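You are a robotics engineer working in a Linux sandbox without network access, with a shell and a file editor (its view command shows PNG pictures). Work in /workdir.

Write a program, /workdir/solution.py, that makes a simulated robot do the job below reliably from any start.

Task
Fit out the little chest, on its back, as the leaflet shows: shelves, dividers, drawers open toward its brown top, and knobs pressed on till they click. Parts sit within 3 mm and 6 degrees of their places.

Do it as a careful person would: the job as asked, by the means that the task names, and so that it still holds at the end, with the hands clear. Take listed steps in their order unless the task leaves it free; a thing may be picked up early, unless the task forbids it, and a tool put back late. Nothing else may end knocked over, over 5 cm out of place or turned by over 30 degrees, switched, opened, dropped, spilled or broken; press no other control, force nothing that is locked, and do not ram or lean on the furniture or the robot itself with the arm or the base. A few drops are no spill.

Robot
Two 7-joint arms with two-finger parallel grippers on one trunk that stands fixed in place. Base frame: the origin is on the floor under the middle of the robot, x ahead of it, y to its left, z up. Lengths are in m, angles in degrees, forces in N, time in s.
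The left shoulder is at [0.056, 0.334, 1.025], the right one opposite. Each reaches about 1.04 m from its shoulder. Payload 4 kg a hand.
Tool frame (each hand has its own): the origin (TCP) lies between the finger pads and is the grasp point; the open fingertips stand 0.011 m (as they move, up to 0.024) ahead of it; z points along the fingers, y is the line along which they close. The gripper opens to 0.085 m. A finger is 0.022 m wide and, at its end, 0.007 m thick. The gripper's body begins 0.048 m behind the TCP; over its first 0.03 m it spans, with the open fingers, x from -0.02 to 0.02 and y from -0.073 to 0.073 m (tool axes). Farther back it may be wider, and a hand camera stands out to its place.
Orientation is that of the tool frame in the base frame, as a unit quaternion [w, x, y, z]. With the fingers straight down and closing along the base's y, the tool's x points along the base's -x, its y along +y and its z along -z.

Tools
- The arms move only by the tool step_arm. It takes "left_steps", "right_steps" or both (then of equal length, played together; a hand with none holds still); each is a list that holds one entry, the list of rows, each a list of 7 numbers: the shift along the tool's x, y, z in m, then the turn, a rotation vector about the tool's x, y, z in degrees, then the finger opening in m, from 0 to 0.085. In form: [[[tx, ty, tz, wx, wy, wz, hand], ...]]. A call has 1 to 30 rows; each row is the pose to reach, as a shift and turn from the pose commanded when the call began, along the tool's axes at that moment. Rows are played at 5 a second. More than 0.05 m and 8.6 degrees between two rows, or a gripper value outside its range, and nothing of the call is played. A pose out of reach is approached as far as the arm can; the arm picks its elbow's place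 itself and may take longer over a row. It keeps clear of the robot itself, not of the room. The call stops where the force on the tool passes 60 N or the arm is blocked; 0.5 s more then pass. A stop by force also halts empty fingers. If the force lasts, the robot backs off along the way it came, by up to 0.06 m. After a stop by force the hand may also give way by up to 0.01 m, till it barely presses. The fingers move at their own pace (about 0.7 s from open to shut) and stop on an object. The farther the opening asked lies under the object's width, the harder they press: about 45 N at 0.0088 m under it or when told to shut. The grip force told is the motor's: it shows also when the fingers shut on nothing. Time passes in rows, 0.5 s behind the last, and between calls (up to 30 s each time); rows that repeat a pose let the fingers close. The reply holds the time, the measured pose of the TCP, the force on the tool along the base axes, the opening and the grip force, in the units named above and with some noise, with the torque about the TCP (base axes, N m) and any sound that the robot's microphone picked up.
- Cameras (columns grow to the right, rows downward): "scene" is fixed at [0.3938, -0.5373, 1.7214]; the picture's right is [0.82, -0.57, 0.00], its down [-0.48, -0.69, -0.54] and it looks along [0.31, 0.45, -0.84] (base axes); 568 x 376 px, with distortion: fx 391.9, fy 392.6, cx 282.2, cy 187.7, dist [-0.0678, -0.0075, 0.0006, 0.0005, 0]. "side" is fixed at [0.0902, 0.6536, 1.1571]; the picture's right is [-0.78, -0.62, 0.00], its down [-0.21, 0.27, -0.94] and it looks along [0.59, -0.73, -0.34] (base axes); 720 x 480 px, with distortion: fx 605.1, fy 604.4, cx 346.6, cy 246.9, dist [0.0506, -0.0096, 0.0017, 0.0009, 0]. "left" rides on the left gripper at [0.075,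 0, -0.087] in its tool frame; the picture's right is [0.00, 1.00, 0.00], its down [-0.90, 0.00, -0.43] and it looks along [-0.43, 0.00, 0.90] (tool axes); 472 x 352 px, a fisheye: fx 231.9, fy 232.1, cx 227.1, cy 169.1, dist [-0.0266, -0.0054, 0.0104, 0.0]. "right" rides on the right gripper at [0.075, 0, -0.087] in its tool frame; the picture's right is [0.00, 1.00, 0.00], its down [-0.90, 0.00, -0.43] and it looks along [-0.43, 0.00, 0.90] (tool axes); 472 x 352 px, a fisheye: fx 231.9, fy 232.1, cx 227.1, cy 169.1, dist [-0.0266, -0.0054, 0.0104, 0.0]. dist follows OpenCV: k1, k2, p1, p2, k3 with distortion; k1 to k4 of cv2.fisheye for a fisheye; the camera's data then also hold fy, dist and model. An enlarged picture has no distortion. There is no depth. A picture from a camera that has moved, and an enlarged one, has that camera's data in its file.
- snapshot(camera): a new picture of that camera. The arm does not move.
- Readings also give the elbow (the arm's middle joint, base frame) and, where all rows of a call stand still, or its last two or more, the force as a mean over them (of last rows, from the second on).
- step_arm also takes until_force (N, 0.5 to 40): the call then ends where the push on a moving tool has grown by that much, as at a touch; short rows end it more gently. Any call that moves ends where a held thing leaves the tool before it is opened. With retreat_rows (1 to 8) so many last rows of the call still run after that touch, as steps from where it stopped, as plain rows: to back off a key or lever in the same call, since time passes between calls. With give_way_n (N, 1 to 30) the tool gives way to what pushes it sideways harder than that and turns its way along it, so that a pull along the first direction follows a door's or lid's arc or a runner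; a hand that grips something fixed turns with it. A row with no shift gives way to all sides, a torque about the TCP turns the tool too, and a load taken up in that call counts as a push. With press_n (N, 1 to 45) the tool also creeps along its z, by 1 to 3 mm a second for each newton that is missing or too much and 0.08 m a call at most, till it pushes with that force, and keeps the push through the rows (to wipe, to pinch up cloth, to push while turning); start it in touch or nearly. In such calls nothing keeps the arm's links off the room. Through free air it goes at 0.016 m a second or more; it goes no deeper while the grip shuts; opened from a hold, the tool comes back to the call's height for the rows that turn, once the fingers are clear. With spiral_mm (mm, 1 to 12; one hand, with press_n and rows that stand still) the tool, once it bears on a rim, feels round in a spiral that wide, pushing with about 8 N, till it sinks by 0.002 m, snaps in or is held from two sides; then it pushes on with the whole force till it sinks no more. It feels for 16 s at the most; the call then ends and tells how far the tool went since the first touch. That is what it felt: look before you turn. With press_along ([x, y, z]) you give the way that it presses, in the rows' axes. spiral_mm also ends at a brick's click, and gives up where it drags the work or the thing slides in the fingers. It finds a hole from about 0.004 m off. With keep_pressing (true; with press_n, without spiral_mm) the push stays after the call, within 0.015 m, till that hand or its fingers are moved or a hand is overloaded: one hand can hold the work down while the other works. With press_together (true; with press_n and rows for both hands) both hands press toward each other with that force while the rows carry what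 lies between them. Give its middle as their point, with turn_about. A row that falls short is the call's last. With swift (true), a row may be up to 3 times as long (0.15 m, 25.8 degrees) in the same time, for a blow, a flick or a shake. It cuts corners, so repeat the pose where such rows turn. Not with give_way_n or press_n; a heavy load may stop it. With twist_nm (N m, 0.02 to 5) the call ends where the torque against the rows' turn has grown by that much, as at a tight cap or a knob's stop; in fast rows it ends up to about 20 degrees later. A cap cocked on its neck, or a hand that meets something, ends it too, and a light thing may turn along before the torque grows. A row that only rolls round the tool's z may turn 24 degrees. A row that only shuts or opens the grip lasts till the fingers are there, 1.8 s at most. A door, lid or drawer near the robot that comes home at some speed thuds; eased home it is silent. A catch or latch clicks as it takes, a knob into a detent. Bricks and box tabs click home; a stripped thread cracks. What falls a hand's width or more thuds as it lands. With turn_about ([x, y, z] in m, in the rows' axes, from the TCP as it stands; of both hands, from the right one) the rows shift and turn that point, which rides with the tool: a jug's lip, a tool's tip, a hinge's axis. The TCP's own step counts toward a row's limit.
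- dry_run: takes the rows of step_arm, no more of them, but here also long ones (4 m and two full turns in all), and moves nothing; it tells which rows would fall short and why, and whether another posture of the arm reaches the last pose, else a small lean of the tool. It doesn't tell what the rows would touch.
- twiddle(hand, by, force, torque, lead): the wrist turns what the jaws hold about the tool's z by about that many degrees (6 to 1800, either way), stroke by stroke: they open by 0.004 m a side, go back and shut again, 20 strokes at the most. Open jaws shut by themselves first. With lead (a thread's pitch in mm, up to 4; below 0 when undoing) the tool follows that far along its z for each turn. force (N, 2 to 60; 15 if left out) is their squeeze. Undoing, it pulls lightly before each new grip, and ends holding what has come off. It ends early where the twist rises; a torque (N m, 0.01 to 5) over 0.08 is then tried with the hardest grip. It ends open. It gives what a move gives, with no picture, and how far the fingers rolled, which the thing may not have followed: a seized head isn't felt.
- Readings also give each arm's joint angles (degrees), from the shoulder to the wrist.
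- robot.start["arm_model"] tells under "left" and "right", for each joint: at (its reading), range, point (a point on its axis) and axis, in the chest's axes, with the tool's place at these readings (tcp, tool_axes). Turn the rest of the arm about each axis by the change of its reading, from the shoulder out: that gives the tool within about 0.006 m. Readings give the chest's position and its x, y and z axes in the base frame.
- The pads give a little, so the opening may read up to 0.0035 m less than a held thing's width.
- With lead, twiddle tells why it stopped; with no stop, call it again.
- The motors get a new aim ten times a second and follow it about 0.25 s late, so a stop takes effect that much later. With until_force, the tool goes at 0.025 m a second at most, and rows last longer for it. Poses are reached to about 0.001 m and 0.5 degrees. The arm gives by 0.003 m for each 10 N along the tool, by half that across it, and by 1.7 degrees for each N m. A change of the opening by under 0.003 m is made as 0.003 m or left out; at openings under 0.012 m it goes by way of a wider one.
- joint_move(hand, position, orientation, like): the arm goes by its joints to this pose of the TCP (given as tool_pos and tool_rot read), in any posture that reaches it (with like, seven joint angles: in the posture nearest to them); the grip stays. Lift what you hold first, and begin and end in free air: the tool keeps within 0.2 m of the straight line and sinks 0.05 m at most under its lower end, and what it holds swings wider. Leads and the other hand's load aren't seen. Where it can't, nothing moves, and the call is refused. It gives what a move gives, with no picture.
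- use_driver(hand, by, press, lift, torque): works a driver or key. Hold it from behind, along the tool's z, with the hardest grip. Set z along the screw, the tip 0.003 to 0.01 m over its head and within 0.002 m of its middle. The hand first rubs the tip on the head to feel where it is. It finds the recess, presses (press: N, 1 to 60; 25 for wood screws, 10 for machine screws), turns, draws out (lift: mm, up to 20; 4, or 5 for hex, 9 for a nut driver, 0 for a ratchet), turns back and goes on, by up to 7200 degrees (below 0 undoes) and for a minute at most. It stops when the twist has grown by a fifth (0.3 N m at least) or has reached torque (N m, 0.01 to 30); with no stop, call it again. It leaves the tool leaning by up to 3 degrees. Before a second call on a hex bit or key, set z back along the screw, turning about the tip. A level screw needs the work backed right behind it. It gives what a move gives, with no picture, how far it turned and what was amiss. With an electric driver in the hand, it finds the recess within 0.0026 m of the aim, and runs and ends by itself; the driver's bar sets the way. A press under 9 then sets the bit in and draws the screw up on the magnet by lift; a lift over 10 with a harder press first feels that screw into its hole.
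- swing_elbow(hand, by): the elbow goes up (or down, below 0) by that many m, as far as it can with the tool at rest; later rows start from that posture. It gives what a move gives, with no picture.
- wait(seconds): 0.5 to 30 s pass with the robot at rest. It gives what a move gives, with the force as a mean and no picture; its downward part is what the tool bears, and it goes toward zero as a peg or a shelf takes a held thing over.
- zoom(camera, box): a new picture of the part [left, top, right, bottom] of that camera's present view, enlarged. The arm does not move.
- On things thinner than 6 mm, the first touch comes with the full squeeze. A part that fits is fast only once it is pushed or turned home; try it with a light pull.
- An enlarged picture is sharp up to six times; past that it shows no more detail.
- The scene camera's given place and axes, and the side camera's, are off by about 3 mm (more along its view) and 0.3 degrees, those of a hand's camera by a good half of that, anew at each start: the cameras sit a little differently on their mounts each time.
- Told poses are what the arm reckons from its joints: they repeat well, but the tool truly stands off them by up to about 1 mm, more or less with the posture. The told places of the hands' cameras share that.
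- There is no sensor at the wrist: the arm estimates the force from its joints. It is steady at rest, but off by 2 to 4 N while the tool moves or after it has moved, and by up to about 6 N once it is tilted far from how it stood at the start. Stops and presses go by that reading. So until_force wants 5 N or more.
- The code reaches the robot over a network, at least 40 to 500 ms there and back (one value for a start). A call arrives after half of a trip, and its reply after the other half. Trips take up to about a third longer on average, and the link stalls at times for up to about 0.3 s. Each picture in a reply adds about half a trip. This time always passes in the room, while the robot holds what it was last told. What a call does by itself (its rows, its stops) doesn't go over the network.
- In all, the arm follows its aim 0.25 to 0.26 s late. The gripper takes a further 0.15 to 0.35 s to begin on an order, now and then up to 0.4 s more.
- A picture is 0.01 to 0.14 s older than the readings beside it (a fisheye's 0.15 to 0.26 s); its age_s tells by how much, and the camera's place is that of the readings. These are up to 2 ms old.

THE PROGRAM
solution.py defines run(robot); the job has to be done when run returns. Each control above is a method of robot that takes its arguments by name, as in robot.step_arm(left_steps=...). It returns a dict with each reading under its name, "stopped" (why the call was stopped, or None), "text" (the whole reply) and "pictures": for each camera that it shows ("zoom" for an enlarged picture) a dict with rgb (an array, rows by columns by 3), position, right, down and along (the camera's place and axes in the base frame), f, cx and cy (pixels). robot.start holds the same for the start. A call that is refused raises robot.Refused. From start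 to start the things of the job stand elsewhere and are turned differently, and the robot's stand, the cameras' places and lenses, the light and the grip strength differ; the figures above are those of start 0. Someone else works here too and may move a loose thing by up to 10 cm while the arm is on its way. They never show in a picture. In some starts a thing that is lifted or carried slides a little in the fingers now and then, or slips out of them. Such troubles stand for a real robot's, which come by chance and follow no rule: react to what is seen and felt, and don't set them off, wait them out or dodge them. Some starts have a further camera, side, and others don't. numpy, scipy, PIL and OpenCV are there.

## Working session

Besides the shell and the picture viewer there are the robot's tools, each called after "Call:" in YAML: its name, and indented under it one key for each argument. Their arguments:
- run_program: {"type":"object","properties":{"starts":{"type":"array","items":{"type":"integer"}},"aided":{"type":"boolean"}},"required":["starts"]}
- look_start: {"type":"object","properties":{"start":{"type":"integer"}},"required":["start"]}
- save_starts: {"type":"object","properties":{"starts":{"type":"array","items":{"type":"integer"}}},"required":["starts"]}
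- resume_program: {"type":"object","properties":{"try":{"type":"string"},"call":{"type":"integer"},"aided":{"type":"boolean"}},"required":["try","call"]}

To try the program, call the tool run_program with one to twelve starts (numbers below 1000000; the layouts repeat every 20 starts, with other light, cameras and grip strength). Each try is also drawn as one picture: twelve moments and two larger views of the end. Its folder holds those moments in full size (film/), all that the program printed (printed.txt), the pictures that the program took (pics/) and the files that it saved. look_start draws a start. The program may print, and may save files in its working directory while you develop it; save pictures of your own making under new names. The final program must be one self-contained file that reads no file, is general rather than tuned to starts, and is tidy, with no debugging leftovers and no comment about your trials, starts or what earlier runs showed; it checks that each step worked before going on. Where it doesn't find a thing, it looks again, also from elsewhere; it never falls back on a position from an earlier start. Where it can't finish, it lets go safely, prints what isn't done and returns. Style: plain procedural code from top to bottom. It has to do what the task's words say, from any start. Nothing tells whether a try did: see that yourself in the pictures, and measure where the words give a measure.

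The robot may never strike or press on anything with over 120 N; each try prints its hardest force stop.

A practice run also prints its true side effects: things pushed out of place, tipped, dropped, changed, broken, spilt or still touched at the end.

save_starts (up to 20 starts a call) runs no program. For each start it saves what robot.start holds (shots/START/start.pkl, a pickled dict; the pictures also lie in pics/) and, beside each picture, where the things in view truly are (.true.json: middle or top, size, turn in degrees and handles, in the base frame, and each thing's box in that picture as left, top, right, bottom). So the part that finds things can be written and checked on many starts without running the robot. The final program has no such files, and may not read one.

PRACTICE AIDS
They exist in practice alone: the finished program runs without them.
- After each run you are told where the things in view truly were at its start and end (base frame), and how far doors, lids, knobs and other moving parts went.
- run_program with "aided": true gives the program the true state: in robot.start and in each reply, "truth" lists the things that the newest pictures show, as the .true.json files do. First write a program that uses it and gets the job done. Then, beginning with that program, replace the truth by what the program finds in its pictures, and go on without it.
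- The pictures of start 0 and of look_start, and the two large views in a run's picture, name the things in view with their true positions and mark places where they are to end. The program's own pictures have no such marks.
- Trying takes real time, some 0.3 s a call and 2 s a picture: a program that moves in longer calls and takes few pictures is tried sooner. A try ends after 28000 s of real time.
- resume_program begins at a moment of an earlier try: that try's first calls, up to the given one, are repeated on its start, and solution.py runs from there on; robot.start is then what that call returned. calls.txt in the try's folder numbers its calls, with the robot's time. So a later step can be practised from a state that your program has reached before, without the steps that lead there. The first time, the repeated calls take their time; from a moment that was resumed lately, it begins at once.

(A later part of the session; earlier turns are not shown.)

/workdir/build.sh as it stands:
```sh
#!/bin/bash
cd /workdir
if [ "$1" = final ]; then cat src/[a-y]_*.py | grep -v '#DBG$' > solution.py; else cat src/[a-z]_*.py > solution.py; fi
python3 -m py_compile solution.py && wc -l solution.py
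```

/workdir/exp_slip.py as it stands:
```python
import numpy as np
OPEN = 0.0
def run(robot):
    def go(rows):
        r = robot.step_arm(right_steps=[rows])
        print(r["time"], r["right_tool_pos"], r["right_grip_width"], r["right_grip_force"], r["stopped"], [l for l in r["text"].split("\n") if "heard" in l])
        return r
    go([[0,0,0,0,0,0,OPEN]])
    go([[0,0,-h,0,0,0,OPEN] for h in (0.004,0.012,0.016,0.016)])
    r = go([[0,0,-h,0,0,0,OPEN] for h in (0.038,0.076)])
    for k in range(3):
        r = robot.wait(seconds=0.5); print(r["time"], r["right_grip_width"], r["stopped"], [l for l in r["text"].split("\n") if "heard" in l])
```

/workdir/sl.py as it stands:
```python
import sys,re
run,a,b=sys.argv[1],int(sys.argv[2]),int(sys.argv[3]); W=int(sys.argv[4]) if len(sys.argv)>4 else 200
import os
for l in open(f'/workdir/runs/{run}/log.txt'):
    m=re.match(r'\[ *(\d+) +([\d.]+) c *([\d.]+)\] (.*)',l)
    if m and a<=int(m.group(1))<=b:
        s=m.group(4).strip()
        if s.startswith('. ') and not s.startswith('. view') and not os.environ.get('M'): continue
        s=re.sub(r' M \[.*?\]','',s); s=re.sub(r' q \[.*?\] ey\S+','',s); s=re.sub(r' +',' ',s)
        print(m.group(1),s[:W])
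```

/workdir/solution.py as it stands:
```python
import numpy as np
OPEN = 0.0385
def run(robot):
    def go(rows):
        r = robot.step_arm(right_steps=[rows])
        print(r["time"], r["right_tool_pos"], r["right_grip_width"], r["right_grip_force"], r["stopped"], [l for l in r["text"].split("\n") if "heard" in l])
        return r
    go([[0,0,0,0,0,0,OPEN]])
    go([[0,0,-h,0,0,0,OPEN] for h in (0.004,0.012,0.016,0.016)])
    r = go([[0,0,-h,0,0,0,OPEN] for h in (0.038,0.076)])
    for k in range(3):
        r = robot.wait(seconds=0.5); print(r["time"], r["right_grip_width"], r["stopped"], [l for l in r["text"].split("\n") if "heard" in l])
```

Call:
resume_program:
  try: "015_start109"
  call: 334

```text
start 109: the program ran to its end; ended at 613 s after 6 calls; force stops 0; side effects: chest drawer pink is still touched; picture: runs/017_start109/film.png
truly, at the start (base frame, m): chest shelf middle [0.765, 0.195, 0.794], turned -90.0 degrees; chest shelf middle [0.815, 0.195, 0.794], turned -90.0 degrees; chest divider middle [0.69, 0.185, 0.797], turned -90.0 degrees; chest divider middle [0.69, 0.14, 0.797], turned -90.0 degrees; chest divider middle [0.69, 0.095, 0.797], turned -90.0 degrees; red little drawer middle [0.566, -0.452, 0.803], turned 58.0 degrees; yellow little drawer middle [0.544, 0.178, 0.803], turned -170.0 degrees; blue little drawer middle [0.715, -0.22, 0.803], turned 0.0 degrees; green little drawer middle [0.555, -0.342, 0.803], turned 79.0 degrees; pink little drawer middle [0.62, -0.235, 0.803], turned -90.0 degrees; purple little drawer middle [0.862, -0.318, 0.802], turned 139.0 degrees; drawer knob middle [0.729, -0.356, 0.778], turned 37.0 degrees; drawer knob middle [0.669, -0.382, 0.778], turned -64.0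 degrees; drawer knob middle [0.729, 0.307, 0.778], turned 81.0 degrees; drawer knob middle [0.65, 0.337, 0.778], turned -123.0 degrees; drawer knob middle [0.711, 0.247, 0.778], turned 77.0 degrees
truly, at the end (base frame, m): chest shelf middle [0.655, -0.05, 0.806], turned -90.0 degrees; chest shelf middle [0.705, -0.051, 0.806], turned -90.0 degrees; chest divider middle [0.729, -0.078, 0.803], turned -90.0 degrees; chest divider middle [0.73, -0.022, 0.803], turned -90.0 degrees; chest divider middle [0.68, -0.05, 0.803], turned -90.0 degrees; red little drawer middle [0.729, 0.006, 0.815], turned -90.0 degrees; yellow little drawer middle [0.729, -0.049, 0.815], turned -90.0 degrees; blue little drawer middle [0.729, -0.106, 0.815], turned -89.0 degrees; green little drawer middle [0.68, -0.007, 0.815], turned -90.0 degrees; pink little drawer middle [0.621, -0.235, 0.895], turned -90.0 degrees; purple little drawer middle [0.862, -0.318, 0.802], turned 139.0 degrees; drawer knob middle [0.729, -0.356, 0.778], turned 37.0 degrees; drawer knob middle [0.669, -0.382, 0.778], turned -64.0 degrees; drawer knob middle [0.729, 0.307, 0.778], turned 81.0 degrees; drawer knob middle [0.65, 0.337, 0.778], turned -123.0 degrees; drawer knob middle [0.711, 0.247, 0.778], turned 77.0 degrees
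606.7 [0.6208, -0.2336, 0.8386] 0.0417 18.2 None []
608.2 [0.6208, -0.2332, 0.8551] 0.0417 18.9 None []
609.3 [0.6203, -0.2334, 0.9304] 0.0417 18.7 None []
610.5 0.0417 None []
611.6 0.0417 None []
612.8 0.0417 None []
```

```bash
cd /workdir && rm exp_slip.py && ./build.sh && W=420 python3 lg.py 015_start100 015_start102 015_start103 015_start105 015_start108 015_start111 015_start113 015_start114 015_start116 015_start118 015_start119 | cut -c1-330; cat lg.py | head -50
```

```text
2222 solution.py
== 015_start100 done 17 t 975.5 cpu 237.8
    i red@176:rw42t0,0>> i red@196:rw48t25,25 . in
    i yel@229:lw48t16,16 take0.13 i-None@243 H0.1@252 i yel@255:lw48t16,16 . in
    i pur@375:rw6t35,35>> i pur@396:rw42t0,0 . in
    i kno@422:rw18t0,0 ..... snap
== 015_start102 done 17 t 1061.5 cpu 231.4
    i red@177:rw42t25,25 hold@195 0.76 (-4.22 1.07 -14.28 | 1.69 2.60 -0.79) . in
    i gre@273:rw42t8,8 take0.29 i gre@284:rw42t8,8 hold@302 0.79 (-1.70 0.12 -7.17 | -0.20 -0.43 -0.09) . in
    i pur@344:rw6t25,35>> i pur@365:rw42t0,0 . in
    i kno@391:rw18t0,0 .. snap
    i kno@415:rw18t0,0 .. snap
    i kno@441:lw18t0,0 take0.51 . snap
    i kno@464:lw18t0,0 take0.51 . snap
    i kno@510:lw18t8,8 .. snap
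== 015_start103 done 17 t 908.1 cpu 183.0
    i red@175:rw42t0,0 hold@194 0.68 (2.77 1.05 -1.79 | -0.11 0.45 0.03) . in
    i pur@332:rw42t0,0 hold@345 0.80 (0.05 1.06 -3.75 | -0.05 -0.82 -0.07) . in
    i kno@358:rw18t8,8 hold@371 0.65 (3.18 0.73 -0.86 | 0.02 0.59 0.00) .. snap
    i kno@382:rw18t0,0 hold@395 0.70 (-0.38 0.00 -0.98 | 0.01 1.63 0.00) . snap
    i kno@407:lw18t0,0 take0.56 hold@420 0.58 (1.09 0.56 -4.61 | -0.26 1.03 -0.04) .... snap
    i kno@433:lw18t8,8 take0.51 . snap
== 015_start105 done 17 t 988.6 cpu 226.8
    i div@146:lw6t8,8 hold@159 0.80 (-0.28 -0.76 -5.33 | 0.03 -0.23 0.61) . in .
    i gre@281:rw60t0,0>> i gre@301:rw76t55,35>> i gre@320:rw42t8,8 . in
    i i i pur@386:rw6t25,25>> hold@398 0.69 (0.40 0.40 3.22 | -0.93 1.09 0.07) s i pur@406:rw42t0,0 . in
    i kno@432:rw18t0,0 .. snap
    i kno@481:lw18t8,8 ... snap
== 015_start108 done 17 t 976.6 cpu 226.2
    i pin@300:rw42t8,8 take0.07 i-None@311 H0.1@320 i pin@323:rw42t8,8 . in
    i kno@379:rw18t0,0 .... snap
    i kno@499:lw18t8,8 take0.59 . snap
== 015_start111 done 17 t 939.4 cpu 228.7
    no-knob i she@38:lw6t8,8 . in
    i red@174:rw42t11,8>> s i red@197:lw48t8,8 . in
    i kno@394:rw18t8,8 ... <411:'heard: snap', "stopped in row 10 (right hand): the force on the tool >
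== 015_start113 done 17 t 1049.5 cpu 193.6
    i kno@409:lw18t0,0 take0.58 .. snap
    i kno@433:lw18t8,8 take0.59 . snap
    i kno@456:lw18t8,8 take0.56 . snap
== 015_start114 done 17 t 1177.4 cpu 217.0
    no-knob i she@38:lw6t0,0 . in
    i pur@346:rw6t25,25>> i pur@366:rw42t0,0 . in
    i kno@392:rw18t0,0 ... snap
== 015_start116 done 17 t 1010.6 cpu 212.8
    i red@175:rw48t0,0>> i red@195:rw48t55,35>> i red@218:rw48t0,0 . in
    i kno@423:rw18t0,0 .. snap
    i kno@469:lw18t0,0 take0.56 . snap
== 015_start118 done 17 t 864.3 cpu 182.2
    i red@176:rw42t35,35 hold@196 0.74 (-2.74 -0.64 -0.48 | 0.17 0.39 -0.01) . in
    i pin@316:rw42t0,0 take0.09 i-None@327 H0.1@336 i pin@339:rw42t0,0 . in
    i kno@395:rw18t0,0 .... snap
    i kno@443:lw18t0,0 take0.59 .. snap
== 015_start119 done 17 t 915.6 cpu 217.6
    i she@66:lw6t27,25 hold@79 0.85 (-1.07 -0.52 -3.29 | 0.24 0.18 -0.07) . in
    i i blu@263:rw42t8,8 . in
    i kno@410:rw18t0,0 ... snap
    i kno@437:rw18t8,8 .. snap
import sys,re
# short digest of a run's log
for run in sys.argv[1:]:
    L=open(f'/workdir/runs/{run}/log.txt').read().split('\n'); out=[]; pecks=0; cur=''
    for l in L:
        m=re.match(r'\[ *(\d+) +([\d.]+) c *([\d.]+)\] (.*)',l)
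        if not m: continue
        n,t,c,s=m.groups(); w=s.split()
        if w[0]=='.':
            e=re.search(r"\[(['\"].*['\"])\]$",s)
            if e and 'swing' not in s:
                x=e.group(1)
                if x=="'heard: snap'": cur+=' snap'
                elif 'left the' in x: cur+=' <slip>'
                elif 'heard' in x or 'reach' in x or 'block' in x or 'until_force' not in s: cur+=f' <{n}:{x[:70]}>'
                else: cur+=' s'
            continue
        if w[0]=='stock':
            if w[2]=='None': cur+=f' no-{w[1]}'
        elif w[0]=='inspect': cur+=' i' if w[2]!='None' else f' i-None@{n}'
        elif w[0]=='JOB': cur+=f' {w[1][:3]}@{n}:'+(w[2][0]+w[5]+'t'+w[7]+{'STAGE':'>>','PASS':'><'}.get(w[8],'') if len(w)>4 else w[2])
        elif w[0]=='take':
            if float(w[3])<.6: cur+=f' take{w[3]}'
        elif w[0]=='hold':
            v=[abs(float(x)) for x in re.findall(r'-?\d+\.\d+',s)]
            if v[0]<.6 or max(v[1:4])>2.6 or max(v[4:])>1.5: cur+=f' hold@{n}'+s[s.index('backing')+7:]
        elif w[0]=='chest':
            if len(w)>3 and w[2]=='backing' and .01<float(w[3])<.5: cur+=f' chest{w[1][0]}{w[3]}'
        elif w[0]=='host':
            if float(w[3])<.6: cur+=f' host{w[3]}'
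        elif w[0]=='peck': cur+='.' if cur.endswith('.') else ' .'
        elif w[0]=='inside': cur+=' in'
        elif w[0]=='seated?':
            v=[float(x) for x in re.findall(r'-?\d+\.\d*',s)]
            if abs(v[2])>1.3 or max(map(abs,v[3:]))>2: cur+=f' seat@{n}'+s[s.index('('):]
        elif w[0]=='best':
            v=[float(x) for x in re.findall(r'\d+\.\d*',s)]
            if max(v)<.6: cur+=f' best@{n}:{max(v)}'
        elif w[0]=='hunt': cur+=f' H{w[1].rstrip("0")}@{n}'+('-' if 'None' in w else 'A' if 'True' in w else '')
        elif w[0]=='LOST': cur+=f' LOST@{n}'
        elif w[0]=='DROPPING': cur+=f' DROP{w[2]}'
        elif w[0] in ('edge','rack'): pass
        elif w[0]=='DONE': out.append(cur); cur=''
        elif w[0]=='lean':
            if abs(float(w[1]))>.8 or float(w[3])<.55: cur+=f' lean{w[1]}/{w[3]}'
        else: cur+=f' {s[:70]}@{n}'
    out.append(cur)
    plain=re.compile(r'^ i \w+@\d+:[lr]w\d+t\d+,\d+( lean[\d./]+)* \.( in( \.)?| snap)( s)*$')
    print('==',run,'done',len(out)-1,'t',t,'cpu',c)
    for o in out:
```

```bash
cd /workdir && sed -i 's/^DROP = .*/DROP = 0.12/' src/z_debug.py && ./build.sh
```

```text
2222 solution.py
```

Call:
run_program:
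  starts: [121,124,126,127,130,132,135,137,120,122,134,125]

```text
start 121: the program ran to its end; ended at 1364 s after 735 calls; force stops 0; side effects: none; picture: runs/018_start121/film.png
truly, at the start (base frame, m): chest shelf middle [0.765, 0.195, 0.794], turned -90.0 degrees; chest shelf middle [0.815, 0.195, 0.794], turned -90.0 degrees; chest divider middle [0.69, 0.185, 0.797], turned -90.0 degrees; chest divider middle [0.69, 0.14, 0.797], turned -90.0 degrees; chest divider middle [0.69, 0.095, 0.797], turned -90.0 degrees; red little drawer middle [0.745, -0.329, 0.803], turned -78.0 degrees; yellow little drawer middle [0.656, 0.346, 0.803], turned 35.0 degrees; blue little drawer middle [0.715, -0.22, 0.803], turned 0.0 degrees; green little drawer middle [0.686, -0.423, 0.803], turned -145.0 degrees; pink little drawer middle [0.62, -0.235, 0.803], turned -90.0 degrees; purple little drawer middle [0.873, -0.268, 0.801], turned 50.0 degrees; drawer knob middle [0.768, -0.424, 0.778], turned 163.0 degrees; drawer knob middle [0.595, -0.366, 0.778], turned -155.0 degrees; drawer knob middle [0.731, 0.343, 0.778], turned -173.0 degrees; drawer knob middle [0.55, 0.196, 0.778], turned -23.0 degrees; drawer knob middle [0.675, 0.228, 0.778], turned -94.0 degrees
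truly, at the end (base frame, m): chest shelf middle [0.656, -0.05, 0.806], turned -90.0 degrees; chest shelf middle [0.705, -0.05, 0.806], turned -90.0 degrees; chest divider middle [0.73, -0.078, 0.803], turned -90.0 degrees; chest divider middle [0.729, -0.022, 0.803], turned -90.0 degrees; chest divider middle [0.68, -0.05, 0.803], turned -90.0 degrees; red little drawer middle [0.729, 0.006, 0.815], turned -90.0 degrees; yellow little drawer middle [0.729, -0.05, 0.815], turned -90.0 degrees; blue little drawer middle [0.73, -0.105, 0.815], turned -90.0 degrees; green little drawer middle [0.68, -0.008, 0.815], turned -90.0 degrees; pink little drawer middle [0.681, -0.091, 0.815], turned -90.0 degrees; purple little drawer middle [0.632, -0.049, 0.815], turned -90.0 degrees; drawer knob middle [0.73, -0.105, 0.851], turned -147.0 degrees; drawer knob middle [0.632, -0.049, 0.851], turned -48.0 degrees; drawer knob middle [0.729, 0.006, 0.851], turned -144.0 degrees; drawer knob middle [0.729, -0.05, 0.851], turned -75.0 degrees; drawer knob middle [0.68, -0.008, 0.851], turned -107.0 degrees
The chest is fitted out.

start 124: the program ran to its end; ended at 1099 s after 608 calls; force stops 0; side effects: none; picture: runs/018_start124/film.png
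truly, at the start (base frame, m): chest shelf middle [0.765, 0.245, 0.794], turned -90.0 degrees; chest shelf middle [0.815, 0.245, 0.794], turned -90.0 degrees; chest divider middle [0.69, 0.235, 0.797], turned -90.0 degrees; chest divider middle [0.69, 0.19, 0.797], turned -90.0 degrees; chest divider middle [0.69, 0.145, 0.797], turned -90.0 degrees; red little drawer middle [0.711, -0.462, 0.794], turned -103.0 degrees; yellow little drawer middle [0.748, 0.373, 0.803], turned -148.0 degrees; blue little drawer middle [0.715, -0.17, 0.803], turned 0.0 degrees; green little drawer middle [0.793, -0.292, 0.803], turned -46.0 degrees; pink little drawer middle [0.62, -0.185, 0.803], turned -90.0 degrees; purple little drawer middle [0.866, -0.146, 0.802], turned 180.0 degrees; drawer knob middle [0.75, -0.377, 0.778], turned -30.0 degrees; drawer knob middle [0.619, -0.391, 0.778], turned 151.0 degrees; drawer knob middle [0.682, 0.373, 0.778], turned -165.0 degrees; drawer knob middle [0.63, 0.296, 0.778], turned -167.0 degrees; drawer knob middle [0.529, 0.272, 0.778], turned 12.0 degrees
truly, at the end (base frame, m): chest shelf middle [0.656, 0.0, 0.806], turned -90.0 degrees; chest shelf middle [0.705, 0.0, 0.806], turned -90.0 degrees; chest divider middle [0.729, -0.028, 0.803], turned -90.0 degrees; chest divider middle [0.729, 0.028, 0.803], turned -90.0 degrees; chest divider middle [0.68, 0.0, 0.803], turned -90.0 degrees; red little drawer middle [0.729, 0.056, 0.815], turned -90.0 degrees; yellow little drawer middle [0.73, -0.001, 0.815], turned -90.0 degrees; blue little drawer middle [0.73, -0.056, 0.815], turned -90.0 degrees; green little drawer middle [0.681, 0.042, 0.815], turned -90.0 degrees; pink little drawer middle [0.681, -0.042, 0.815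], turned -90.0 degrees; purple little drawer middle [0.632, 0.0, 0.815], turned -90.0 degrees; drawer knob middle [0.681, -0.042, 0.851], turned -72.0 degrees; drawer knob middle [0.632, 0.0, 0.851], turned -104.0 degrees; drawer knob middle [0.73, -0.001, 0.851], turned -171.0 degrees; drawer knob middle [0.73, -0.056, 0.851], turned 78.0 degrees; drawer knob middle [0.681, 0.042, 0.851], turned 96.0 degrees
The chest is fitted out.

start 126: the program ran to its end; ended at 864 s after 536 calls; force stops 0; side effects: none; picture: runs/018_start126/film.png
truly, at the start (base frame, m): chest shelf middle [0.665, 0.245, 0.794], turned -90.0 degrees; chest shelf middle [0.715, 0.245, 0.794], turned -90.0 degrees; chest divider middle [0.59, 0.235, 0.797], turned -90.0 degrees; chest divider middle [0.59, 0.19, 0.797], turned -90.0 degrees; chest divider middle [0.59, 0.145, 0.797], turned -90.0 degrees; red little drawer middle [0.582, -0.285, 0.803], turned -32.0 degrees; yellow little drawer middle [0.642, 0.384, 0.803], turned 31.0 degrees; blue little drawer middle [0.615, -0.17, 0.803], turned 0.0 degrees; green little drawer middle [0.705, -0.37, 0.803], turned -67.0 degrees; pink little drawer middle [0.52, -0.185, 0.803], turned -90.0 degrees; purple little drawer middle [0.735, -0.193, 0.803], turned -100.0 degrees; drawer knob middle [0.443, -0.293, 0.778], turned -106.0 degrees; drawer knob middle [0.665, -0.293, 0.778], turned -63.0 degrees; drawer knob middle [0.489, 0.249, 0.778], turned 112.0 degrees; drawer knob middle [0.584, 0.399, 0.778], turned -48.0 degrees; drawer knob middle [0.561, 0.293, 0.778], turned -96.0 degrees
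truly, at the end (base frame, m): chest shelf middle [0.555, 0.0, 0.806], turned -90.0 degrees; chest shelf middle [0.605, 0.0, 0.806], turned -90.0 degrees; chest divider middle [0.629, -0.028, 0.803], turned -90.0 degrees; chest divider middle [0.58, 0.0, 0.803], turned -90.0 degrees; chest divider middle [0.629, 0.028, 0.803], turned -90.0 degrees; red little drawer middle [0.63, 0.057, 0.815], turned -90.0 degrees; yellow little drawer middle [0.629, 0.001, 0.815], turned -90.0 degrees; blue little drawer middle [0.63, -0.056, 0.815], turned -90.0 degrees; green little drawer middle [0.58, 0.043, 0.815], turned -90.0 degrees; pink little drawer middle [0.58, -0.042, 0.815], turned -90.0 degrees; purple little drawer middle [0.531, 0.001, 0.815], turned -90.0 degrees; drawer knob middle [0.531, 0.001, 0.851], turned -19.0 degrees; drawer knob middle [0.58, 0.043, 0.851], turned 59.0 degrees; drawer knob middle [0.629, 0.001, 0.851], turned 175.0 degrees; drawer knob middle [0.63, -0.056, 0.851], turned -19.0 degrees; drawer knob middle [0.63, 0.057, 0.851], turned -38.0 degrees
The chest is fitted out.

start 127: the program ran to its end; ended at 1043 s after 581 calls; force stops 0; side effects: none; picture: runs/018_start127/film.png
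truly, at the start (base frame, m): chest shelf middle [0.765, 0.345, 0.794], turned -90.0 degrees; chest shelf middle [0.815, 0.345, 0.794], turned -90.0 degrees; chest divider middle [0.69, 0.335, 0.797], turned -90.0 degrees; chest divider middle [0.69, 0.29, 0.797], turned -90.0 degrees; chest divider middle [0.69, 0.245, 0.797], turned -90.0 degrees; red little drawer middle [0.541, -0.209, 0.803], turned 32.0 degrees; yellow little drawer middle [0.615, 0.469, 0.803], turned 91.0 degrees; blue little drawer middle [0.715, -0.07, 0.803], turned 0.0 degrees; green little drawer middle [0.697, -0.328, 0.802], turned -49.0 degrees; pink little drawer middle [0.62, -0.085, 0.803], turned -90.0 degrees; purple little drawer middle [0.915, -0.055, 0.799], turned -175.0 degrees; drawer knob middle [0.602, -0.205, 0.778], turned 147.0 degrees; drawer knob middle [0.616, -0.311, 0.778], turned 124.0 degrees; drawer knob middle [0.809, 0.226, 0.778], turned -32.0 degrees; drawer knob middle [0.56, 0.46, 0.778], turned 28.0 degrees; drawer knob middle [0.576, 0.335, 0.778], turned 8.0 degrees
truly, at the end (base frame, m): chest shelf middle [0.656, 0.101, 0.806], turned 90.0 degrees; chest shelf middle [0.705, 0.1, 0.806], turned 90.0 degrees; chest divider middle [0.729, 0.072, 0.803], turned -90.0 degrees; chest divider middle [0.729, 0.128, 0.803], turned -90.0 degrees; chest divider middle [0.68, 0.1, 0.803], turned -90.0 degrees; red little drawer middle [0.73, 0.156, 0.815], turned -90.0 degrees; yellow little drawer middle [0.729, 0.1, 0.815], turned -90.0 degrees; blue little drawer middle [0.729, 0.044, 0.815], turned -90.0 degrees; green little drawer middle [0.68, 0.142, 0.815], turned -90.0 degrees; pink little drawer middle [0.681, 0.059, 0.815], turned -90.0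 degrees; purple little drawer middle [0.632, 0.099, 0.815], turned -90.0 degrees; drawer knob middle [0.681, 0.059, 0.851], turned -78.0 degrees; drawer knob middle [0.632, 0.099, 0.851], turned -105.0 degrees; drawer knob middle [0.729, 0.044, 0.851], turned 61.0 degrees; drawer knob middle [0.729, 0.1, 0.851], turned 121.0 degrees; drawer knob middle [0.73, 0.156, 0.851], turned 114.0 degrees
The chest is fitted out.

start 130: the program ran to its end; ended at 1170 s after 611 calls; force stops 0; side effects: none; picture: runs/018_start130/film.png
truly, at the start (base frame, m): chest shelf middle [0.715, 0.295, 0.794], turned -90.0 degrees; chest shelf middle [0.765, 0.295, 0.794], turned -90.0 degrees; chest divider middle [0.64, 0.285, 0.797], turned -90.0 degrees; chest divider middle [0.64, 0.24, 0.797], turned -90.0 degrees; chest divider middle [0.64, 0.195, 0.797], turned -90.0 degrees; red little drawer middle [0.693, -0.425, 0.781], turned 37.0 degrees; yellow little drawer middle [0.524, 0.427, 0.803], turned 8.0 degrees; blue little drawer middle [0.672, -0.211, 0.803], turned -146.0 degrees; green little drawer middle [0.665, -0.3, 0.803], turned 0.0 degrees; pink little drawer middle [0.57, -0.135, 0.803], turned -90.0 degrees; purple little drawer middle [0.821, -0.165, 0.801], turned 19.0 degrees; drawer knob middle [0.51, -0.218, 0.778], turned -22.0 degrees; drawer knob middle [0.537, -0.363, 0.778], turned -1.0 degrees; drawer knob middle [0.496, 0.312, 0.778], turned 106.0 degrees; drawer knob middle [0.658, 0.437, 0.778], turned -171.0 degrees; drawer knob middle [0.475, 0.201, 0.778], turned 140.0 degrees
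truly, at the end (base frame, m): chest shelf middle [0.605, 0.048, 0.806], turned -90.0 degrees; chest shelf middle [0.654, 0.048, 0.806], turned -90.0 degrees; chest divider middle [0.679, 0.022, 0.803], turned -90.0 degrees; chest divider middle [0.679, 0.078, 0.803], turned -90.0 degrees; chest divider middle [0.63, 0.049, 0.803], turned -90.0 degrees; red little drawer middle [0.679, 0.106, 0.815], turned -90.0 degrees; yellow little drawer middle [0.679, 0.05, 0.815], turned -90.0 degrees; blue little drawer middle [0.679, -0.006, 0.815], turned -90.0 degrees; green little drawer middle [0.63, 0.092, 0.815], turned -90.0 degrees; pink little drawer middle [0.63, 0.008, 0.815], turned -90.0 degrees; purple little drawer middle [0.581, 0.05, 0.815], turned -90.0 degrees; drawer knob middle [0.63, 0.008, 0.851], turned 69.0 degrees; drawer knob middle [0.581, 0.05, 0.851], turned 108.0 degrees; drawer knob middle [0.63, 0.092, 0.851], turned 164.0 degrees; drawer knob middle [0.679, -0.006, 0.851], turned -160.0 degrees; drawer knob middle [0.679, 0.106, 0.851], turned -145.0 degrees
The chest is fitted out.

start 132: the program ran to its end; ended at 1495 s after 799 calls; force stops 0; side effects: none; picture: runs/018_start132/film.png
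truly, at the start (base frame, m): chest shelf middle [0.715, 0.245, 0.794], turned -90.0 degrees; chest shelf middle [0.765, 0.245, 0.794], turned -90.0 degrees; chest divider middle [0.64, 0.235, 0.797], turned -90.0 degrees; chest divider middle [0.64, 0.19, 0.797], turned -90.0 degrees; chest divider middle [0.64, 0.145, 0.797], turned -90.0 degrees; red little drawer middle [0.495, -0.264, 0.803], turned -155.0 degrees; yellow little drawer middle [0.593, 0.389, 0.803], turned 37.0 degrees; blue little drawer middle [0.483, -0.349, 0.803], turned -49.0 degrees; green little drawer middle [0.582, -0.392, 0.803], turned 44.0 degrees; pink little drawer middle [0.57, -0.185, 0.803], turned -90.0 degrees; purple little drawer middle [0.779, -0.197, 0.803], turned -64.0 degrees; drawer knob middle [0.699, -0.43, 0.769], turned 8.0 degrees; drawer knob middle [0.767, -0.339, 0.778], turned -176.0 degrees; drawer knob middle [0.486, 0.218, 0.778], turned -160.0 degrees; drawer knob middle [0.49, 0.363, 0.778], turned -40.0 degrees; drawer knob middle [0.591, 0.335, 0.778], turned 87.0 degrees
truly, at the end (base frame, m): chest shelf middle [0.606, 0.001, 0.806], turned -90.0 degrees; chest shelf middle [0.655, -0.001, 0.806], turned -90.0 degrees; chest divider middle [0.679, -0.028, 0.803], turned -90.0 degrees; chest divider middle [0.68, 0.028, 0.803], turned -90.0 degrees; chest divider middle [0.63, 0.0, 0.803], turned -90.0 degrees; red little drawer middle [0.68, 0.056, 0.815], turned -90.0 degrees; yellow little drawer middle [0.68, 0.001, 0.815], turned -90.0 degrees; blue little drawer middle [0.68, -0.055, 0.815], turned -90.0 degrees; green little drawer middle [0.631, 0.042, 0.815], turned -90.0 degrees; pink little drawer middle [0.631, -0.041, 0.815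], turned -90.0 degrees; purple little drawer middle [0.581, 0.001, 0.815], turned -90.0 degrees; drawer knob middle [0.68, 0.001, 0.851], turned 170.0 degrees; drawer knob middle [0.581, 0.001, 0.851], turned -70.0 degrees; drawer knob middle [0.631, 0.042, 0.851], turned 108.0 degrees; drawer knob middle [0.68, 0.056, 0.851], turned 30.0 degrees; drawer knob middle [0.631, -0.041, 0.851], turned -35.0 degrees
The chest is fitted out.

start 135: the program ran to its end; ended at 994 s after 588 calls; force stops 0; side effects: none; picture: runs/018_start135/film.png
truly, at the start (base frame, m): chest shelf middle [0.715, 0.195, 0.794], turned -90.0 degrees; chest shelf middle [0.765, 0.195, 0.794], turned -90.0 degrees; chest divider middle [0.64, 0.185, 0.797], turned -90.0 degrees; chest divider middle [0.64, 0.14, 0.797], turned -90.0 degrees; chest divider middle [0.64, 0.095, 0.797], turned -90.0 degrees; red little drawer middle [0.756, -0.427, 0.803], turned 51.0 degrees; yellow little drawer middle [0.658, 0.332, 0.803], turned 0.0 degrees; blue little drawer middle [0.665, -0.22, 0.803], turned 0.0 degrees; green little drawer middle [0.632, -0.336, 0.803], turned -166.0 degrees; pink little drawer middle [0.57, -0.235, 0.803], turned -90.0 degrees; purple little drawer middle [0.853, -0.25, 0.799], turned -139.0 degrees; drawer knob middle [0.512, -0.409, 0.778], turned -109.0 degrees; drawer knob middle [0.563, -0.484, 0.769], turned -53.0 degrees; drawer knob middle [0.514, 0.211, 0.778], turned 166.0 degrees; drawer knob middle [0.684, 0.269, 0.778], turned -40.0 degrees; drawer knob middle [0.692, 0.085, 0.778], turned 118.0 degrees
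truly, at the end (base frame, m): chest shelf middle [0.605, -0.05, 0.806], turned -90.0 degrees; chest shelf middle [0.654, -0.05, 0.806], turned -90.0 degrees; chest divider middle [0.679, -0.077, 0.803], turned -90.0 degrees; chest divider middle [0.679, -0.021, 0.803], turned -90.0 degrees; chest divider middle [0.629, -0.049, 0.803], turned -90.0 degrees; red little drawer middle [0.679, 0.006, 0.815], turned -90.0 degrees; yellow little drawer middle [0.679, -0.049, 0.815], turned -90.0 degrees; blue little drawer middle [0.679, -0.105, 0.815], turned -90.0 degrees; green little drawer middle [0.63, -0.008, 0.815], turned -90.0 degrees; pink little drawer middle [0.629, -0.092, 0.815], turned -90.0 degrees; purple little drawer middle [0.581, -0.05, 0.815], turned -90.0 degrees; drawer knob middle [0.679, -0.105, 0.851], turned -172.0 degrees; drawer knob middle [0.581, -0.05, 0.851], turned 141.0 degrees; drawer knob middle [0.679, 0.006, 0.851], turned 46.0 degrees; drawer knob middle [0.679, -0.049, 0.851], turned -39.0 degrees; drawer knob middle [0.629, -0.092, 0.851], turned 147.0 degrees
The chest is fitted out.

start 137: the program ran to its end; ended at 1179 s after 612 calls; force stops 0; side effects: none; picture: runs/018_start137/film.png
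truly, at the start (base frame, m): chest shelf middle [0.715, 0.145, 0.794], turned -90.0 degrees; chest shelf middle [0.765, 0.145, 0.794], turned -90.0 degrees; chest divider middle [0.64, 0.135, 0.797], turned -90.0 degrees; chest divider middle [0.64, 0.09, 0.797], turned -90.0 degrees; chest divider middle [0.64, 0.045, 0.797], turned -90.0 degrees; red little drawer middle [0.515, -0.378, 0.803], turned -175.0 degrees; yellow little drawer middle [0.563, 0.101, 0.803], turned 67.0 degrees; blue little drawer middle [0.665, -0.27, 0.803], turned 0.0 degrees; green little drawer middle [0.672, -0.5, 0.803], turned -30.0 degrees; pink little drawer middle [0.57, -0.285, 0.803], turned -90.0 degrees; purple little drawer middle [0.781, -0.322, 0.803], turned -99.0 degrees; drawer knob middle [0.661, -0.423, 0.778], turned 180.0 degrees; drawer knob middle [0.74, -0.432, 0.778], turned 38.0 degrees; drawer knob middle [0.525, 0.258, 0.778], turned 169.0 degrees; drawer knob middle [0.589, 0.248, 0.778], turned -61.0 degrees; drawer knob middle [0.515, 0.039, 0.778], turned 12.0 degrees
truly, at the end (base frame, m): chest shelf middle [0.606, -0.1, 0.806], turned -90.0 degrees; chest shelf middle [0.655, -0.101, 0.806], turned -90.0 degrees; chest divider middle [0.679, -0.072, 0.803], turned -90.0 degrees; chest divider middle [0.63, -0.1, 0.803], turned -90.0 degrees; chest divider middle [0.68, -0.128, 0.803], turned -90.0 degrees; red little drawer middle [0.679, -0.043, 0.815], turned -90.0 degrees; yellow little drawer middle [0.68, -0.1, 0.815], turned -91.0 degrees; blue little drawer middle [0.68, -0.156, 0.815], turned -90.0 degrees; green little drawer middle [0.631, -0.058, 0.815], turned -90.0 degrees; pink little drawer middle [0.631, -0.142, 0.815],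 turned -90.0 degrees; purple little drawer middle [0.582, -0.1, 0.815], turned -90.0 degrees; drawer knob middle [0.68, -0.156, 0.851], turned 120.0 degrees; drawer knob middle [0.631, -0.142, 0.851], turned -19.0 degrees; drawer knob middle [0.679, -0.043, 0.851], turned 43.0 degrees; drawer knob middle [0.68, -0.1, 0.851], turned -59.0 degrees; drawer knob middle [0.582, -0.1, 0.851], turned -21.0 degrees
The chest is fitted out.

start 120: the program ran to its end; ended at 1175 s after 618 calls; force stops 0; side effects: none; picture: runs/018_start120/film.png
truly, at the start (base frame, m): chest shelf middle [0.765, 0.245, 0.794], turned -90.0 degrees; chest shelf middle [0.815, 0.245, 0.794], turned -90.0 degrees; chest divider middle [0.69, 0.235, 0.797], turned -90.0 degrees; chest divider middle [0.69, 0.19, 0.797], turned -90.0 degrees; chest divider middle [0.69, 0.145, 0.797], turned -90.0 degrees; red little drawer middle [0.723, -0.48, 0.794], turned 156.0 degrees; yellow little drawer middle [0.572, 0.156, 0.803], turned -87.0 degrees; blue little drawer middle [0.715, -0.17, 0.803], turned 0.0 degrees; green little drawer middle [0.689, -0.301, 0.803], turned -5.0 degrees; pink little drawer middle [0.62, -0.185, 0.803], turned -90.0 degrees; purple little drawer middle [0.934, -0.196, 0.794], turned -116.0 degrees; drawer knob middle [0.578, -0.333, 0.778], turned -101.0 degrees; drawer knob middle [0.563, -0.267, 0.778], turned -178.0 degrees; drawer knob middle [0.733, 0.299, 0.778], turned 171.0 degrees; drawer knob middle [0.675, 0.367, 0.778], turned 45.0 degrees; drawer knob middle [0.629, 0.342, 0.778], turned 25.0 degrees
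truly, at the end (base frame, m): chest shelf middle [0.655, -0.001, 0.806], turned -90.0 degrees; chest shelf middle [0.705, 0.0, 0.806], turned -90.0 degrees; chest divider middle [0.729, -0.028, 0.803], turned -90.0 degrees; chest divider middle [0.68, 0.0, 0.803], turned -90.0 degrees; chest divider middle [0.73, 0.028, 0.803], turned 90.0 degrees; red little drawer middle [0.73, 0.056, 0.815], turned -90.0 degrees; yellow little drawer middle [0.729, 0.0, 0.815], turned -90.0 degrees; blue little drawer middle [0.729, -0.057, 0.815], turned -90.0 degrees; green little drawer middle [0.68, 0.042, 0.815], turned -90.0 degrees; pink little drawer middle [0.681, -0.041, 0.815], turned -90.0 degrees; purple little drawer middle [0.631, 0.001, 0.815], turned -90.0 degrees; drawer knob middle [0.631, 0.001, 0.851], turned 4.0 degrees; drawer knob middle [0.681, -0.041, 0.851], turned 108.0 degrees; drawer knob middle [0.729, 0.0, 0.851], turned -172.0 degrees; drawer knob middle [0.729, -0.057, 0.851], turned -5.0 degrees; drawer knob middle [0.73, 0.056, 0.851], turned -4.0 degrees
The chest is fitted out.

start 122: the program ran to its end; ended at 1545 s after 792 calls; force stops 0; side effects: none; picture: runs/018_start122/film.png
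truly, at the start (base frame, m): chest shelf middle [0.715, 0.295, 0.794], turned -90.0 degrees; chest shelf middle [0.765, 0.295, 0.794], turned -90.0 degrees; chest divider middle [0.64, 0.285, 0.797], turned -90.0 degrees; chest divider middle [0.64, 0.24, 0.797], turned -90.0 degrees; chest divider middle [0.64, 0.195, 0.797], turned -90.0 degrees; red little drawer middle [0.665, -0.21, 0.803], turned 90.0 degrees; yellow little drawer middle [0.59, 0.393, 0.803], turned -49.0 degrees; blue little drawer middle [0.665, -0.12, 0.803], turned 0.0 degrees; green little drawer middle [0.645, -0.316, 0.803], turned 140.0 degrees; pink little drawer middle [0.509, -0.209, 0.803], turned -129.0 degrees; purple little drawer middle [0.828, -0.199, 0.799], turned -82.0 degrees; drawer knob middle [0.731, -0.308, 0.778], turned -12.0 degrees; drawer knob middle [0.598, -0.215, 0.778], turned -56.0 degrees; drawer knob middle [0.486, 0.282, 0.778], turned -146.0 degrees; drawer knob middle [0.501, 0.23, 0.778], turned -19.0 degrees; drawer knob middle [0.48, 0.324, 0.778], turned -44.0 degrees
truly, at the end (base frame, m): chest shelf middle [0.606, 0.05, 0.806], turned -90.0 degrees; chest shelf middle [0.655, 0.05, 0.806], turned -90.0 degrees; chest divider middle [0.679, 0.022, 0.803], turned -90.0 degrees; chest divider middle [0.679, 0.079, 0.803], turned -90.0 degrees; chest divider middle [0.63, 0.05, 0.803], turned -90.0 degrees; red little drawer middle [0.68, 0.107, 0.815], turned -90.0 degrees; yellow little drawer middle [0.679, 0.051, 0.815], turned -90.0 degrees; blue little drawer middle [0.68, -0.005, 0.815], turned -91.0 degrees; green little drawer middle [0.63, 0.092, 0.815], turned -90.0 degrees; pink little drawer middle [0.63, 0.008, 0.815], turned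 -90.0 degrees; purple little drawer middle [0.581, 0.05, 0.815], turned -90.0 degrees; drawer knob middle [0.68, -0.005, 0.851], turned 12.0 degrees; drawer knob middle [0.581, 0.05, 0.851], turned 36.0 degrees; drawer knob middle [0.68, 0.107, 0.851], turned -52.0 degrees; drawer knob middle [0.679, 0.051, 0.851], turned 42.0 degrees; drawer knob middle [0.63, 0.092, 0.851], turned 16.0 degrees
The chest is fitted out.

start 134: the program ran to its end; ended at 1596 s after 783 calls; force stops 0; side effects: none; picture: runs/018_start134/film.png
truly, at the start (base frame, m): chest shelf middle [0.715, 0.345, 0.794], turned -90.0 degrees; chest shelf middle [0.765, 0.345, 0.794], turned -90.0 degrees; chest divider middle [0.64, 0.335, 0.797], turned -90.0 degrees; chest divider middle [0.64, 0.29, 0.797], turned -90.0 degrees; chest divider middle [0.64, 0.245, 0.797], turned -90.0 degrees; red little drawer middle [0.518, -0.216, 0.803], turned 165.0 degrees; yellow little drawer middle [0.653, 0.482, 0.803], turned -87.0 degrees; blue little drawer middle [0.665, -0.07, 0.803], turned 0.0 degrees; green little drawer middle [0.599, -0.302, 0.803], turned -57.0 degrees; pink little drawer middle [0.57, -0.085, 0.803], turned -90.0 degrees; purple little drawer middle [0.841, -0.103, 0.794], turned 90.0 degrees; drawer knob middle [0.556, -0.377, 0.769], turned -111.0 degrees; drawer knob middle [0.737, -0.198, 0.778], turned -81.0 degrees; drawer knob middle [0.492, 0.287, 0.778], turned -40.0 degrees; drawer knob middle [0.633, 0.362, 0.778], turned 102.0 degrees; drawer knob middle [0.51, 0.489, 0.778], turned -60.0 degrees
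truly, at the end (base frame, m): chest shelf middle [0.606, 0.099, 0.806], turned 90.0 degrees; chest shelf middle [0.655, 0.1, 0.806], turned -90.0 degrees; chest divider middle [0.679, 0.072, 0.803], turned -90.0 degrees; chest divider middle [0.63, 0.1, 0.803], turned -90.0 degrees; chest divider middle [0.679, 0.128, 0.803], turned -90.0 degrees; red little drawer middle [0.68, 0.156, 0.815], turned -90.0 degrees; yellow little drawer middle [0.679, 0.1, 0.815], turned -90.0 degrees; blue little drawer middle [0.68, 0.043, 0.815], turned -90.0 degrees; green little drawer middle [0.631, 0.143, 0.815], turned -90.0 degrees; pink little drawer middle [0.631, 0.059, 0.815], turned -90.0 degrees; purple little drawer middle [0.582, 0.101, 0.815], turned -90.0 degrees; drawer knob middle [0.68, 0.043, 0.851], turned 46.0 degrees; drawer knob middle [0.582, 0.101, 0.851], turned 10.0 degrees; drawer knob middle [0.679, 0.1, 0.851], turned 5.0 degrees; drawer knob middle [0.631, 0.059, 0.851], turned 75.0 degrees; drawer knob middle [0.631, 0.143, 0.851], turned -10.0 degrees
The chest is fitted out.

start 125: the program ran to its end; ended at 2147 s after 1048 calls; force stops 0; side effects: none; picture: runs/018_start125/film.png
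truly, at the start (base frame, m): chest shelf middle [0.715, 0.295, 0.794], turned -90.0 degrees; chest shelf middle [0.765, 0.295, 0.794], turned -90.0 degrees; chest divider middle [0.64, 0.285, 0.797], turned -90.0 degrees; chest divider middle [0.64, 0.24, 0.797], turned -90.0 degrees; chest divider middle [0.64, 0.195, 0.797], turned -90.0 degrees; red little drawer middle [0.695, -0.212, 0.803], turned 12.0 degrees; yellow little drawer middle [0.521, 0.446, 0.803], turned -173.0 degrees; blue little drawer middle [0.489, -0.335, 0.803], turned 0.0 degrees; green little drawer middle [0.586, -0.438, 0.781], turned 5.0 degrees; pink little drawer middle [0.57, -0.135, 0.803], turned -90.0 degrees; purple little drawer middle [0.762, 0.049, 0.803], turned -89.0 degrees; drawer knob middle [0.517, -0.258, 0.778], turned 48.0 degrees; drawer knob middle [0.666, -0.326, 0.778], turned 177.0 degrees; drawer knob middle [0.726, 0.177, 0.778], turned 69.0 degrees; drawer knob middle [0.648, 0.321, 0.778], turned -140.0 degrees; drawer knob middle [0.59, 0.192, 0.778], turned 60.0 degrees
truly, at the end (base frame, m): chest shelf middle [0.606, 0.05, 0.806], turned -90.0 degrees; chest shelf middle [0.655, 0.05, 0.806], turned -90.0 degrees; chest divider middle [0.679, 0.022, 0.803], turned -90.0 degrees; chest divider middle [0.679, 0.079, 0.803], turned -90.0 degrees; chest divider middle [0.63, 0.05, 0.803], turned -90.0 degrees; red little drawer middle [0.679, 0.107, 0.815], turned -90.0 degrees; yellow little drawer middle [0.679, 0.05, 0.815], turned -89.0 degrees; blue little drawer middle [0.679, -0.005, 0.815], turned -90.0 degrees; green little drawer middle [0.63, 0.093, 0.815], turned -90.0 degrees; pink little drawer middle [0.631, 0.008, 0.815], turned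 -90.0 degrees; purple little drawer middle [0.582, 0.051, 0.815], turned -90.0 degrees; drawer knob middle [0.582, 0.051, 0.851], turned 137.0 degrees; drawer knob middle [0.631, 0.008, 0.851], turned -80.0 degrees; drawer knob middle [0.63, 0.093, 0.851], turned -141.0 degrees; drawer knob middle [0.601, 0.082, 0.85], turned 32.0 degrees; drawer knob middle [0.679, 0.107, 0.851], turned 166.0 degrees
Not done: knob
```

```bash
cd /workdir; W=700 python3 lg.py 018_start125 | tail -4 | cut -c1-700;  for s in 121 124 127 130 132 135 137 120 122 134; do W=400 python3 lg.py 018_start$s | grep "==\|DROP\|LOST" | cut -c1-300; done
```

```text
    i kno@510:rw18t0,0 hold@523 0.55 (2.62 -0.01 -0.46 | -0.00 0.08 -0.00) . snap
    i kno@558:lw18t0,0 .. snap
    i kno@582:lw18t8,8 DROP24 LOST@594 H0.1@607A chestl0.27 chestl0.37 H0.015@620- H0.2@629- H0.1@638- i kno@641:lw18t8,8 . snap
    H0.13@688- H0.13@709- H0.13@730- H0.13@741- H0.13@750A H0.015@759- chestl0.43 H0.1@772- H0.2@783A H0.015@794A kno@794:lw18t59,65>> take0.49 H0.015@808- chestl0.26 H0.1@817- H0.2@828- H0.1@839- H0.13@864- H0.13@885A H0.015@896- H0.1@905A chestl0.27 chestl0.17 H0.015@914- H0.2@923- H0.1@932A chestl0.36 chestl0.37 H0.015@941- H0.13@962- H0.13@975- H0.13@984- H0.13@993- H0.13@1002- H0.13@1011- H0.13@1020- H0.13@1031- H0.13@1044-
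== 018_start121 done 17 t 1364.4 cpu 360.3
    i blu@245:rw48t8,8 <slip> LOST@258 H0.1@269A H0.015@278A blu@278:rw42t4,0>> i blu@298:rw42t55,35 lean-5.2/1.0 hold@314 0.80 (-2.11 -0.26 -2.99 | -0.06 -0.11 -0.14) . in
    i kno@457:rw18t8,8 DROP24 LOST@469 H0.1@484A chestr0.37 chestr0.17 H0.015@495A kno@495:rw18t58,16>> i kno@514:rw18t8,8 hold@531 0.71 (3.26 -0.70 -0.49 | 0.07 1.53 -0.00) . snap
    i kno@540:lw18t8,8 DROP15 LOST@555 H0.1@568 i kno@573:None SHOVE knob [-0.045  0.     0.   ]@573 i kno@584:lw18t8,8 . snap
== 018_start124 done 17 t 1098.5 cpu 262.4
    i pur@362:rw42t19,25 DROP0 LOST@374 H0.1@391 i pur@394:rw6t46,45>> i pur@414:rw42t0,0 . in
== 018_start127 done 17 t 1043.4 cpu 267.4
    i she@38:lw6t0,0 DROP24 LOST@50 H0.1@63A H0.015@72A
== 018_start130 done 17 t 1169.6 cpu 304.2
    i pur@394:rw42t20,25>> i pur@415:rw42t0,0 <slip> LOST@425 H0.1@436 i pur@439:rw42t0,0 . in
== 018_start132 done 17 t 1495.3 cpu 378.1
    i she@38:lw6t0,0 DROP24 LOST@50 H0.1@63A H0.015@74A
    i div@107:lw6t1,0 DROP24 LOST@119 H0.1@132A H0.015@141A seat@145(-0.62 -3.90 0.18 | 8.13 -0.11 0.10)
    i blu@281:rw42t8,8 DROP7 <298:'heard: thud'> LOST@299 H0.1@310 i blu@313:rw60t0,0>> i blu@337:lw48t65,25 . in
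    i gre@365:rw42t8,8 lean-8.9/1.0 DROP13 <382:'heard: thud'> LOST@383 H0.1@394 i gre@397:rw60t8,8>> i gre@417:rw76t55,35>> i gre@436:rw42t8,8 lean-8.8/1.0 . in
    i kno@678:rw18t55,35>> take0.55 i-None@697 H0.1@709 i kno@714:rw18t8,8 DROP15 LOST@728 H0.1@741A H0.015@750A kno@750:rw18t1,0 . snap
== 018_start135 done 17 t 993.6 cpu 285.9
    i blu@266:rw42t0,0 DROP17 LOST@281 H0.1@294 i blu@297:rw42t45,45>> REFUSED it found no way there; nothing moved@306 i blu@317:rw42t0,0 . in
== 018_start137 done 17 t 1178.4 cpu 260.6
    i pin@311:rw42t0,0 lean9.2/1.0 DROP19 LOST@337 H0.1@348A chestr0.43 chestr0.48 H0.015@357A pin@357:rw76t24,25>> s i pin@378:rw42t0,0 . in
== 018_start120 done 17 t 1175.3 cpu 317.5
    i div@90:lw6t8,8 DROP10 LOST@102 H0.1@115- H0.2@126- H0.1@139A H0.015@148A div@148:rw6t55,35 REFUSED it found no way there; nothing moved@159 . in .
== 018_start122 done 17 t 1544.9 cpu 419.6
    i she@64:lw6t0,0 DROP15 LOST@76 H0.1@87A H0.015@96A she@96:lw50t45,90>< H0.015@117A she@117:lw50t45,90>< H0.015@136A she@136:lw50t16,90>< . in
    i yel@296:lw42t0,0 DROP15 <316:'heard: thud'> LOST@317 H0.1@328A H0.015@337A yel@337:lw42t0,0>> i yel@357:lw42t8,8 . in
    i pur@480:rw6t25,35>> DROP24 LOST@493 H0.1@504 i pur@507:rw60t45,45>> REFUSED it found no way there; nothing moved@516 i pur@528:rw42t65,25 . in
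    i kno@577:rw18t0,0 hold@590 0.49 (4.81 -0.89 -8.20 | 0.15 -64.42 0.08) i kno@601:lw18t0,0 take0.55 DROP0 LOST@613 H0.1@624 i kno@627:lw18t25,65>> i kno@647:lw18t8,8 take0.55 . snap
== 018_start134 done 17 t 1596.4 cpu 414.3
    i she@64:lw6t0,0 DROP17 LOST@76 H0.1@87A H0.015@96A she@96:lw50t6,90>< . in
    i div@168:lw6t0,0 DROP24 LOST@180 H0.1@193A H0.015@202A
    i red@238:lw48t8,8 DROP21 LOST@256 H0.1@267A chestl0.37 H0.015@276A red@276:lw48t4,65>> i red@296:lw48t0,0 lean9.3/1.0 . in
    i blu@372:lw42t8,8 DROP24 LOST@389 H0.1@400A H0.015@409A
    i kno@523:rw18t0,0 DROP24 LOST@535 H0.1@550- H0.2@563- H0.1@572- i kno@577:rw18t8,8 . snap
    i kno@683:rw18t16,16>> DROP19 LOST@695 H0.1@706 i kno@709:rw18t8,8>> i kno@728:lw18t0,0 . snap
```

```bash
cd /workdir && python3 sl.py 018_start125 594 830 190 | grep -v "rack\|edge points\|chest " | cut -c1-200 | head -50
```

```text
594 LOST knob [0.679 0.05 0.801]
599 . view 152 left f481
602 . view 153 left f485
607 . view 154 right f461
607 hunt 0.100 [0.6789, 0.0495, 0.8011] True v152 knob [599.7 82.4 847.7] [3.5 7.9 0.5] [(0.22, -0.51), (0.2, -0.39), (0.23, -0.45), (0.53, 0.34), (0.53, 0.34), (0.53, 0.36)]
612 . view 155 left f1524
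615 . view 156 left f1550
620 . view 157 left f1570
620 hunt 0.015 [0.5997, 0.0824, 0.8477] True v155 knob None [(0.46, 0.62), (0.45, 0.57), (0.38, 0.48), (0.6, 0.51), (0.41, 0.2), (0.6, 0.51)]
623 . view 158 left f279
626 . view 159 left f288
629 . view 160 left f279
629 hunt 0.200 [0.6789, 0.0495, 0.8011] True v158 knob None [(0.37, -0.58), (0.24, -0.42), (0.32, -0.42), (0.46, 0.67), (0.45, 0.64), (0.43, 0.68)]
632 . view 161 left f461
635 . view 162 left f475
638 . view 163 left f460
638 hunt 0.100 [0.6789, 0.0495, 0.8011] True v161 knob None [(0.29, -0.48), (0.18, -0.36), (0.19, -0.38), (0.43, 0.53), (0.39, 0.41), (0.37, 0.5)]
641 . view 164 left f1078
641 inspect knob [593.4 409.7 779.3] [ 0. -0. -0.] [(0.3, 0.33), (0.21, 0.31), (0.7, 1.02), (0.71, 0.99), (0.71, 1.03), (0.71, 1.0)]
641 JOB knob left cost 0 w18 tilt 8,8 seat [678.6 49.4 851. ] [ 0. -0. -134.9]
645 . view 165 left f1174
645 take knob backing 0.62 moved (0.32 0.41 -0.51 | 0.03 -0.03 1.50) flat True
655 . view 166 left f542
656 . view 167 right f983
656 hold knob backing 0.69 (-0.40 -0.43 -0.65 | 0.02 0.72 -0.00)
656 host yellow backing 0.82 [ 0.3 0.3 -0.1]
657 peck [0. 0. 0.] reached [ 0.1 -0.42 0.31 -0.19 0.28 0.17]
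661 . view 168 left f392
662 . view 169 right f970
662 best knob [0.68 0.59]
662 seated? knob (-0.05 -0.97 0.29 | 0.18 -0.12 0.01)
662 DONE knob
666 . view 170 left f242
669 . view 171 left f240
672 . view 172 right f214
675 . view 173 right f208
678 . view 174 left f380
683 . view 175 left f397
688 . view 176 right f378
688 hunt 0.130 [0.6296, 0.0494, 0.7961] True v174 knob None [(0.19, 0.44), (0.27, -0.45), (0.24, -0.48), (0.32, 0.43), (0.28, 0.4), (0.24, 0.27)]
691 . view 177 left f230
694 . view 178 left f226
697 . view 179 right f200
700 . view 180 right f224
703 . view 181 left f380
706 . view 182 left f376
709 . view 183 left f388
709 hunt 0.130 [0.5596, 0.2294, 0.7961] True v181 knob None [(0.24, 0.56), (0.29, 0.56), (0.26, 0.55), (0.26, 0.58), (0.26, 0.59), (0.3, 0.52)]
712 . view 184 left f240
715 . view 185 left f218
```

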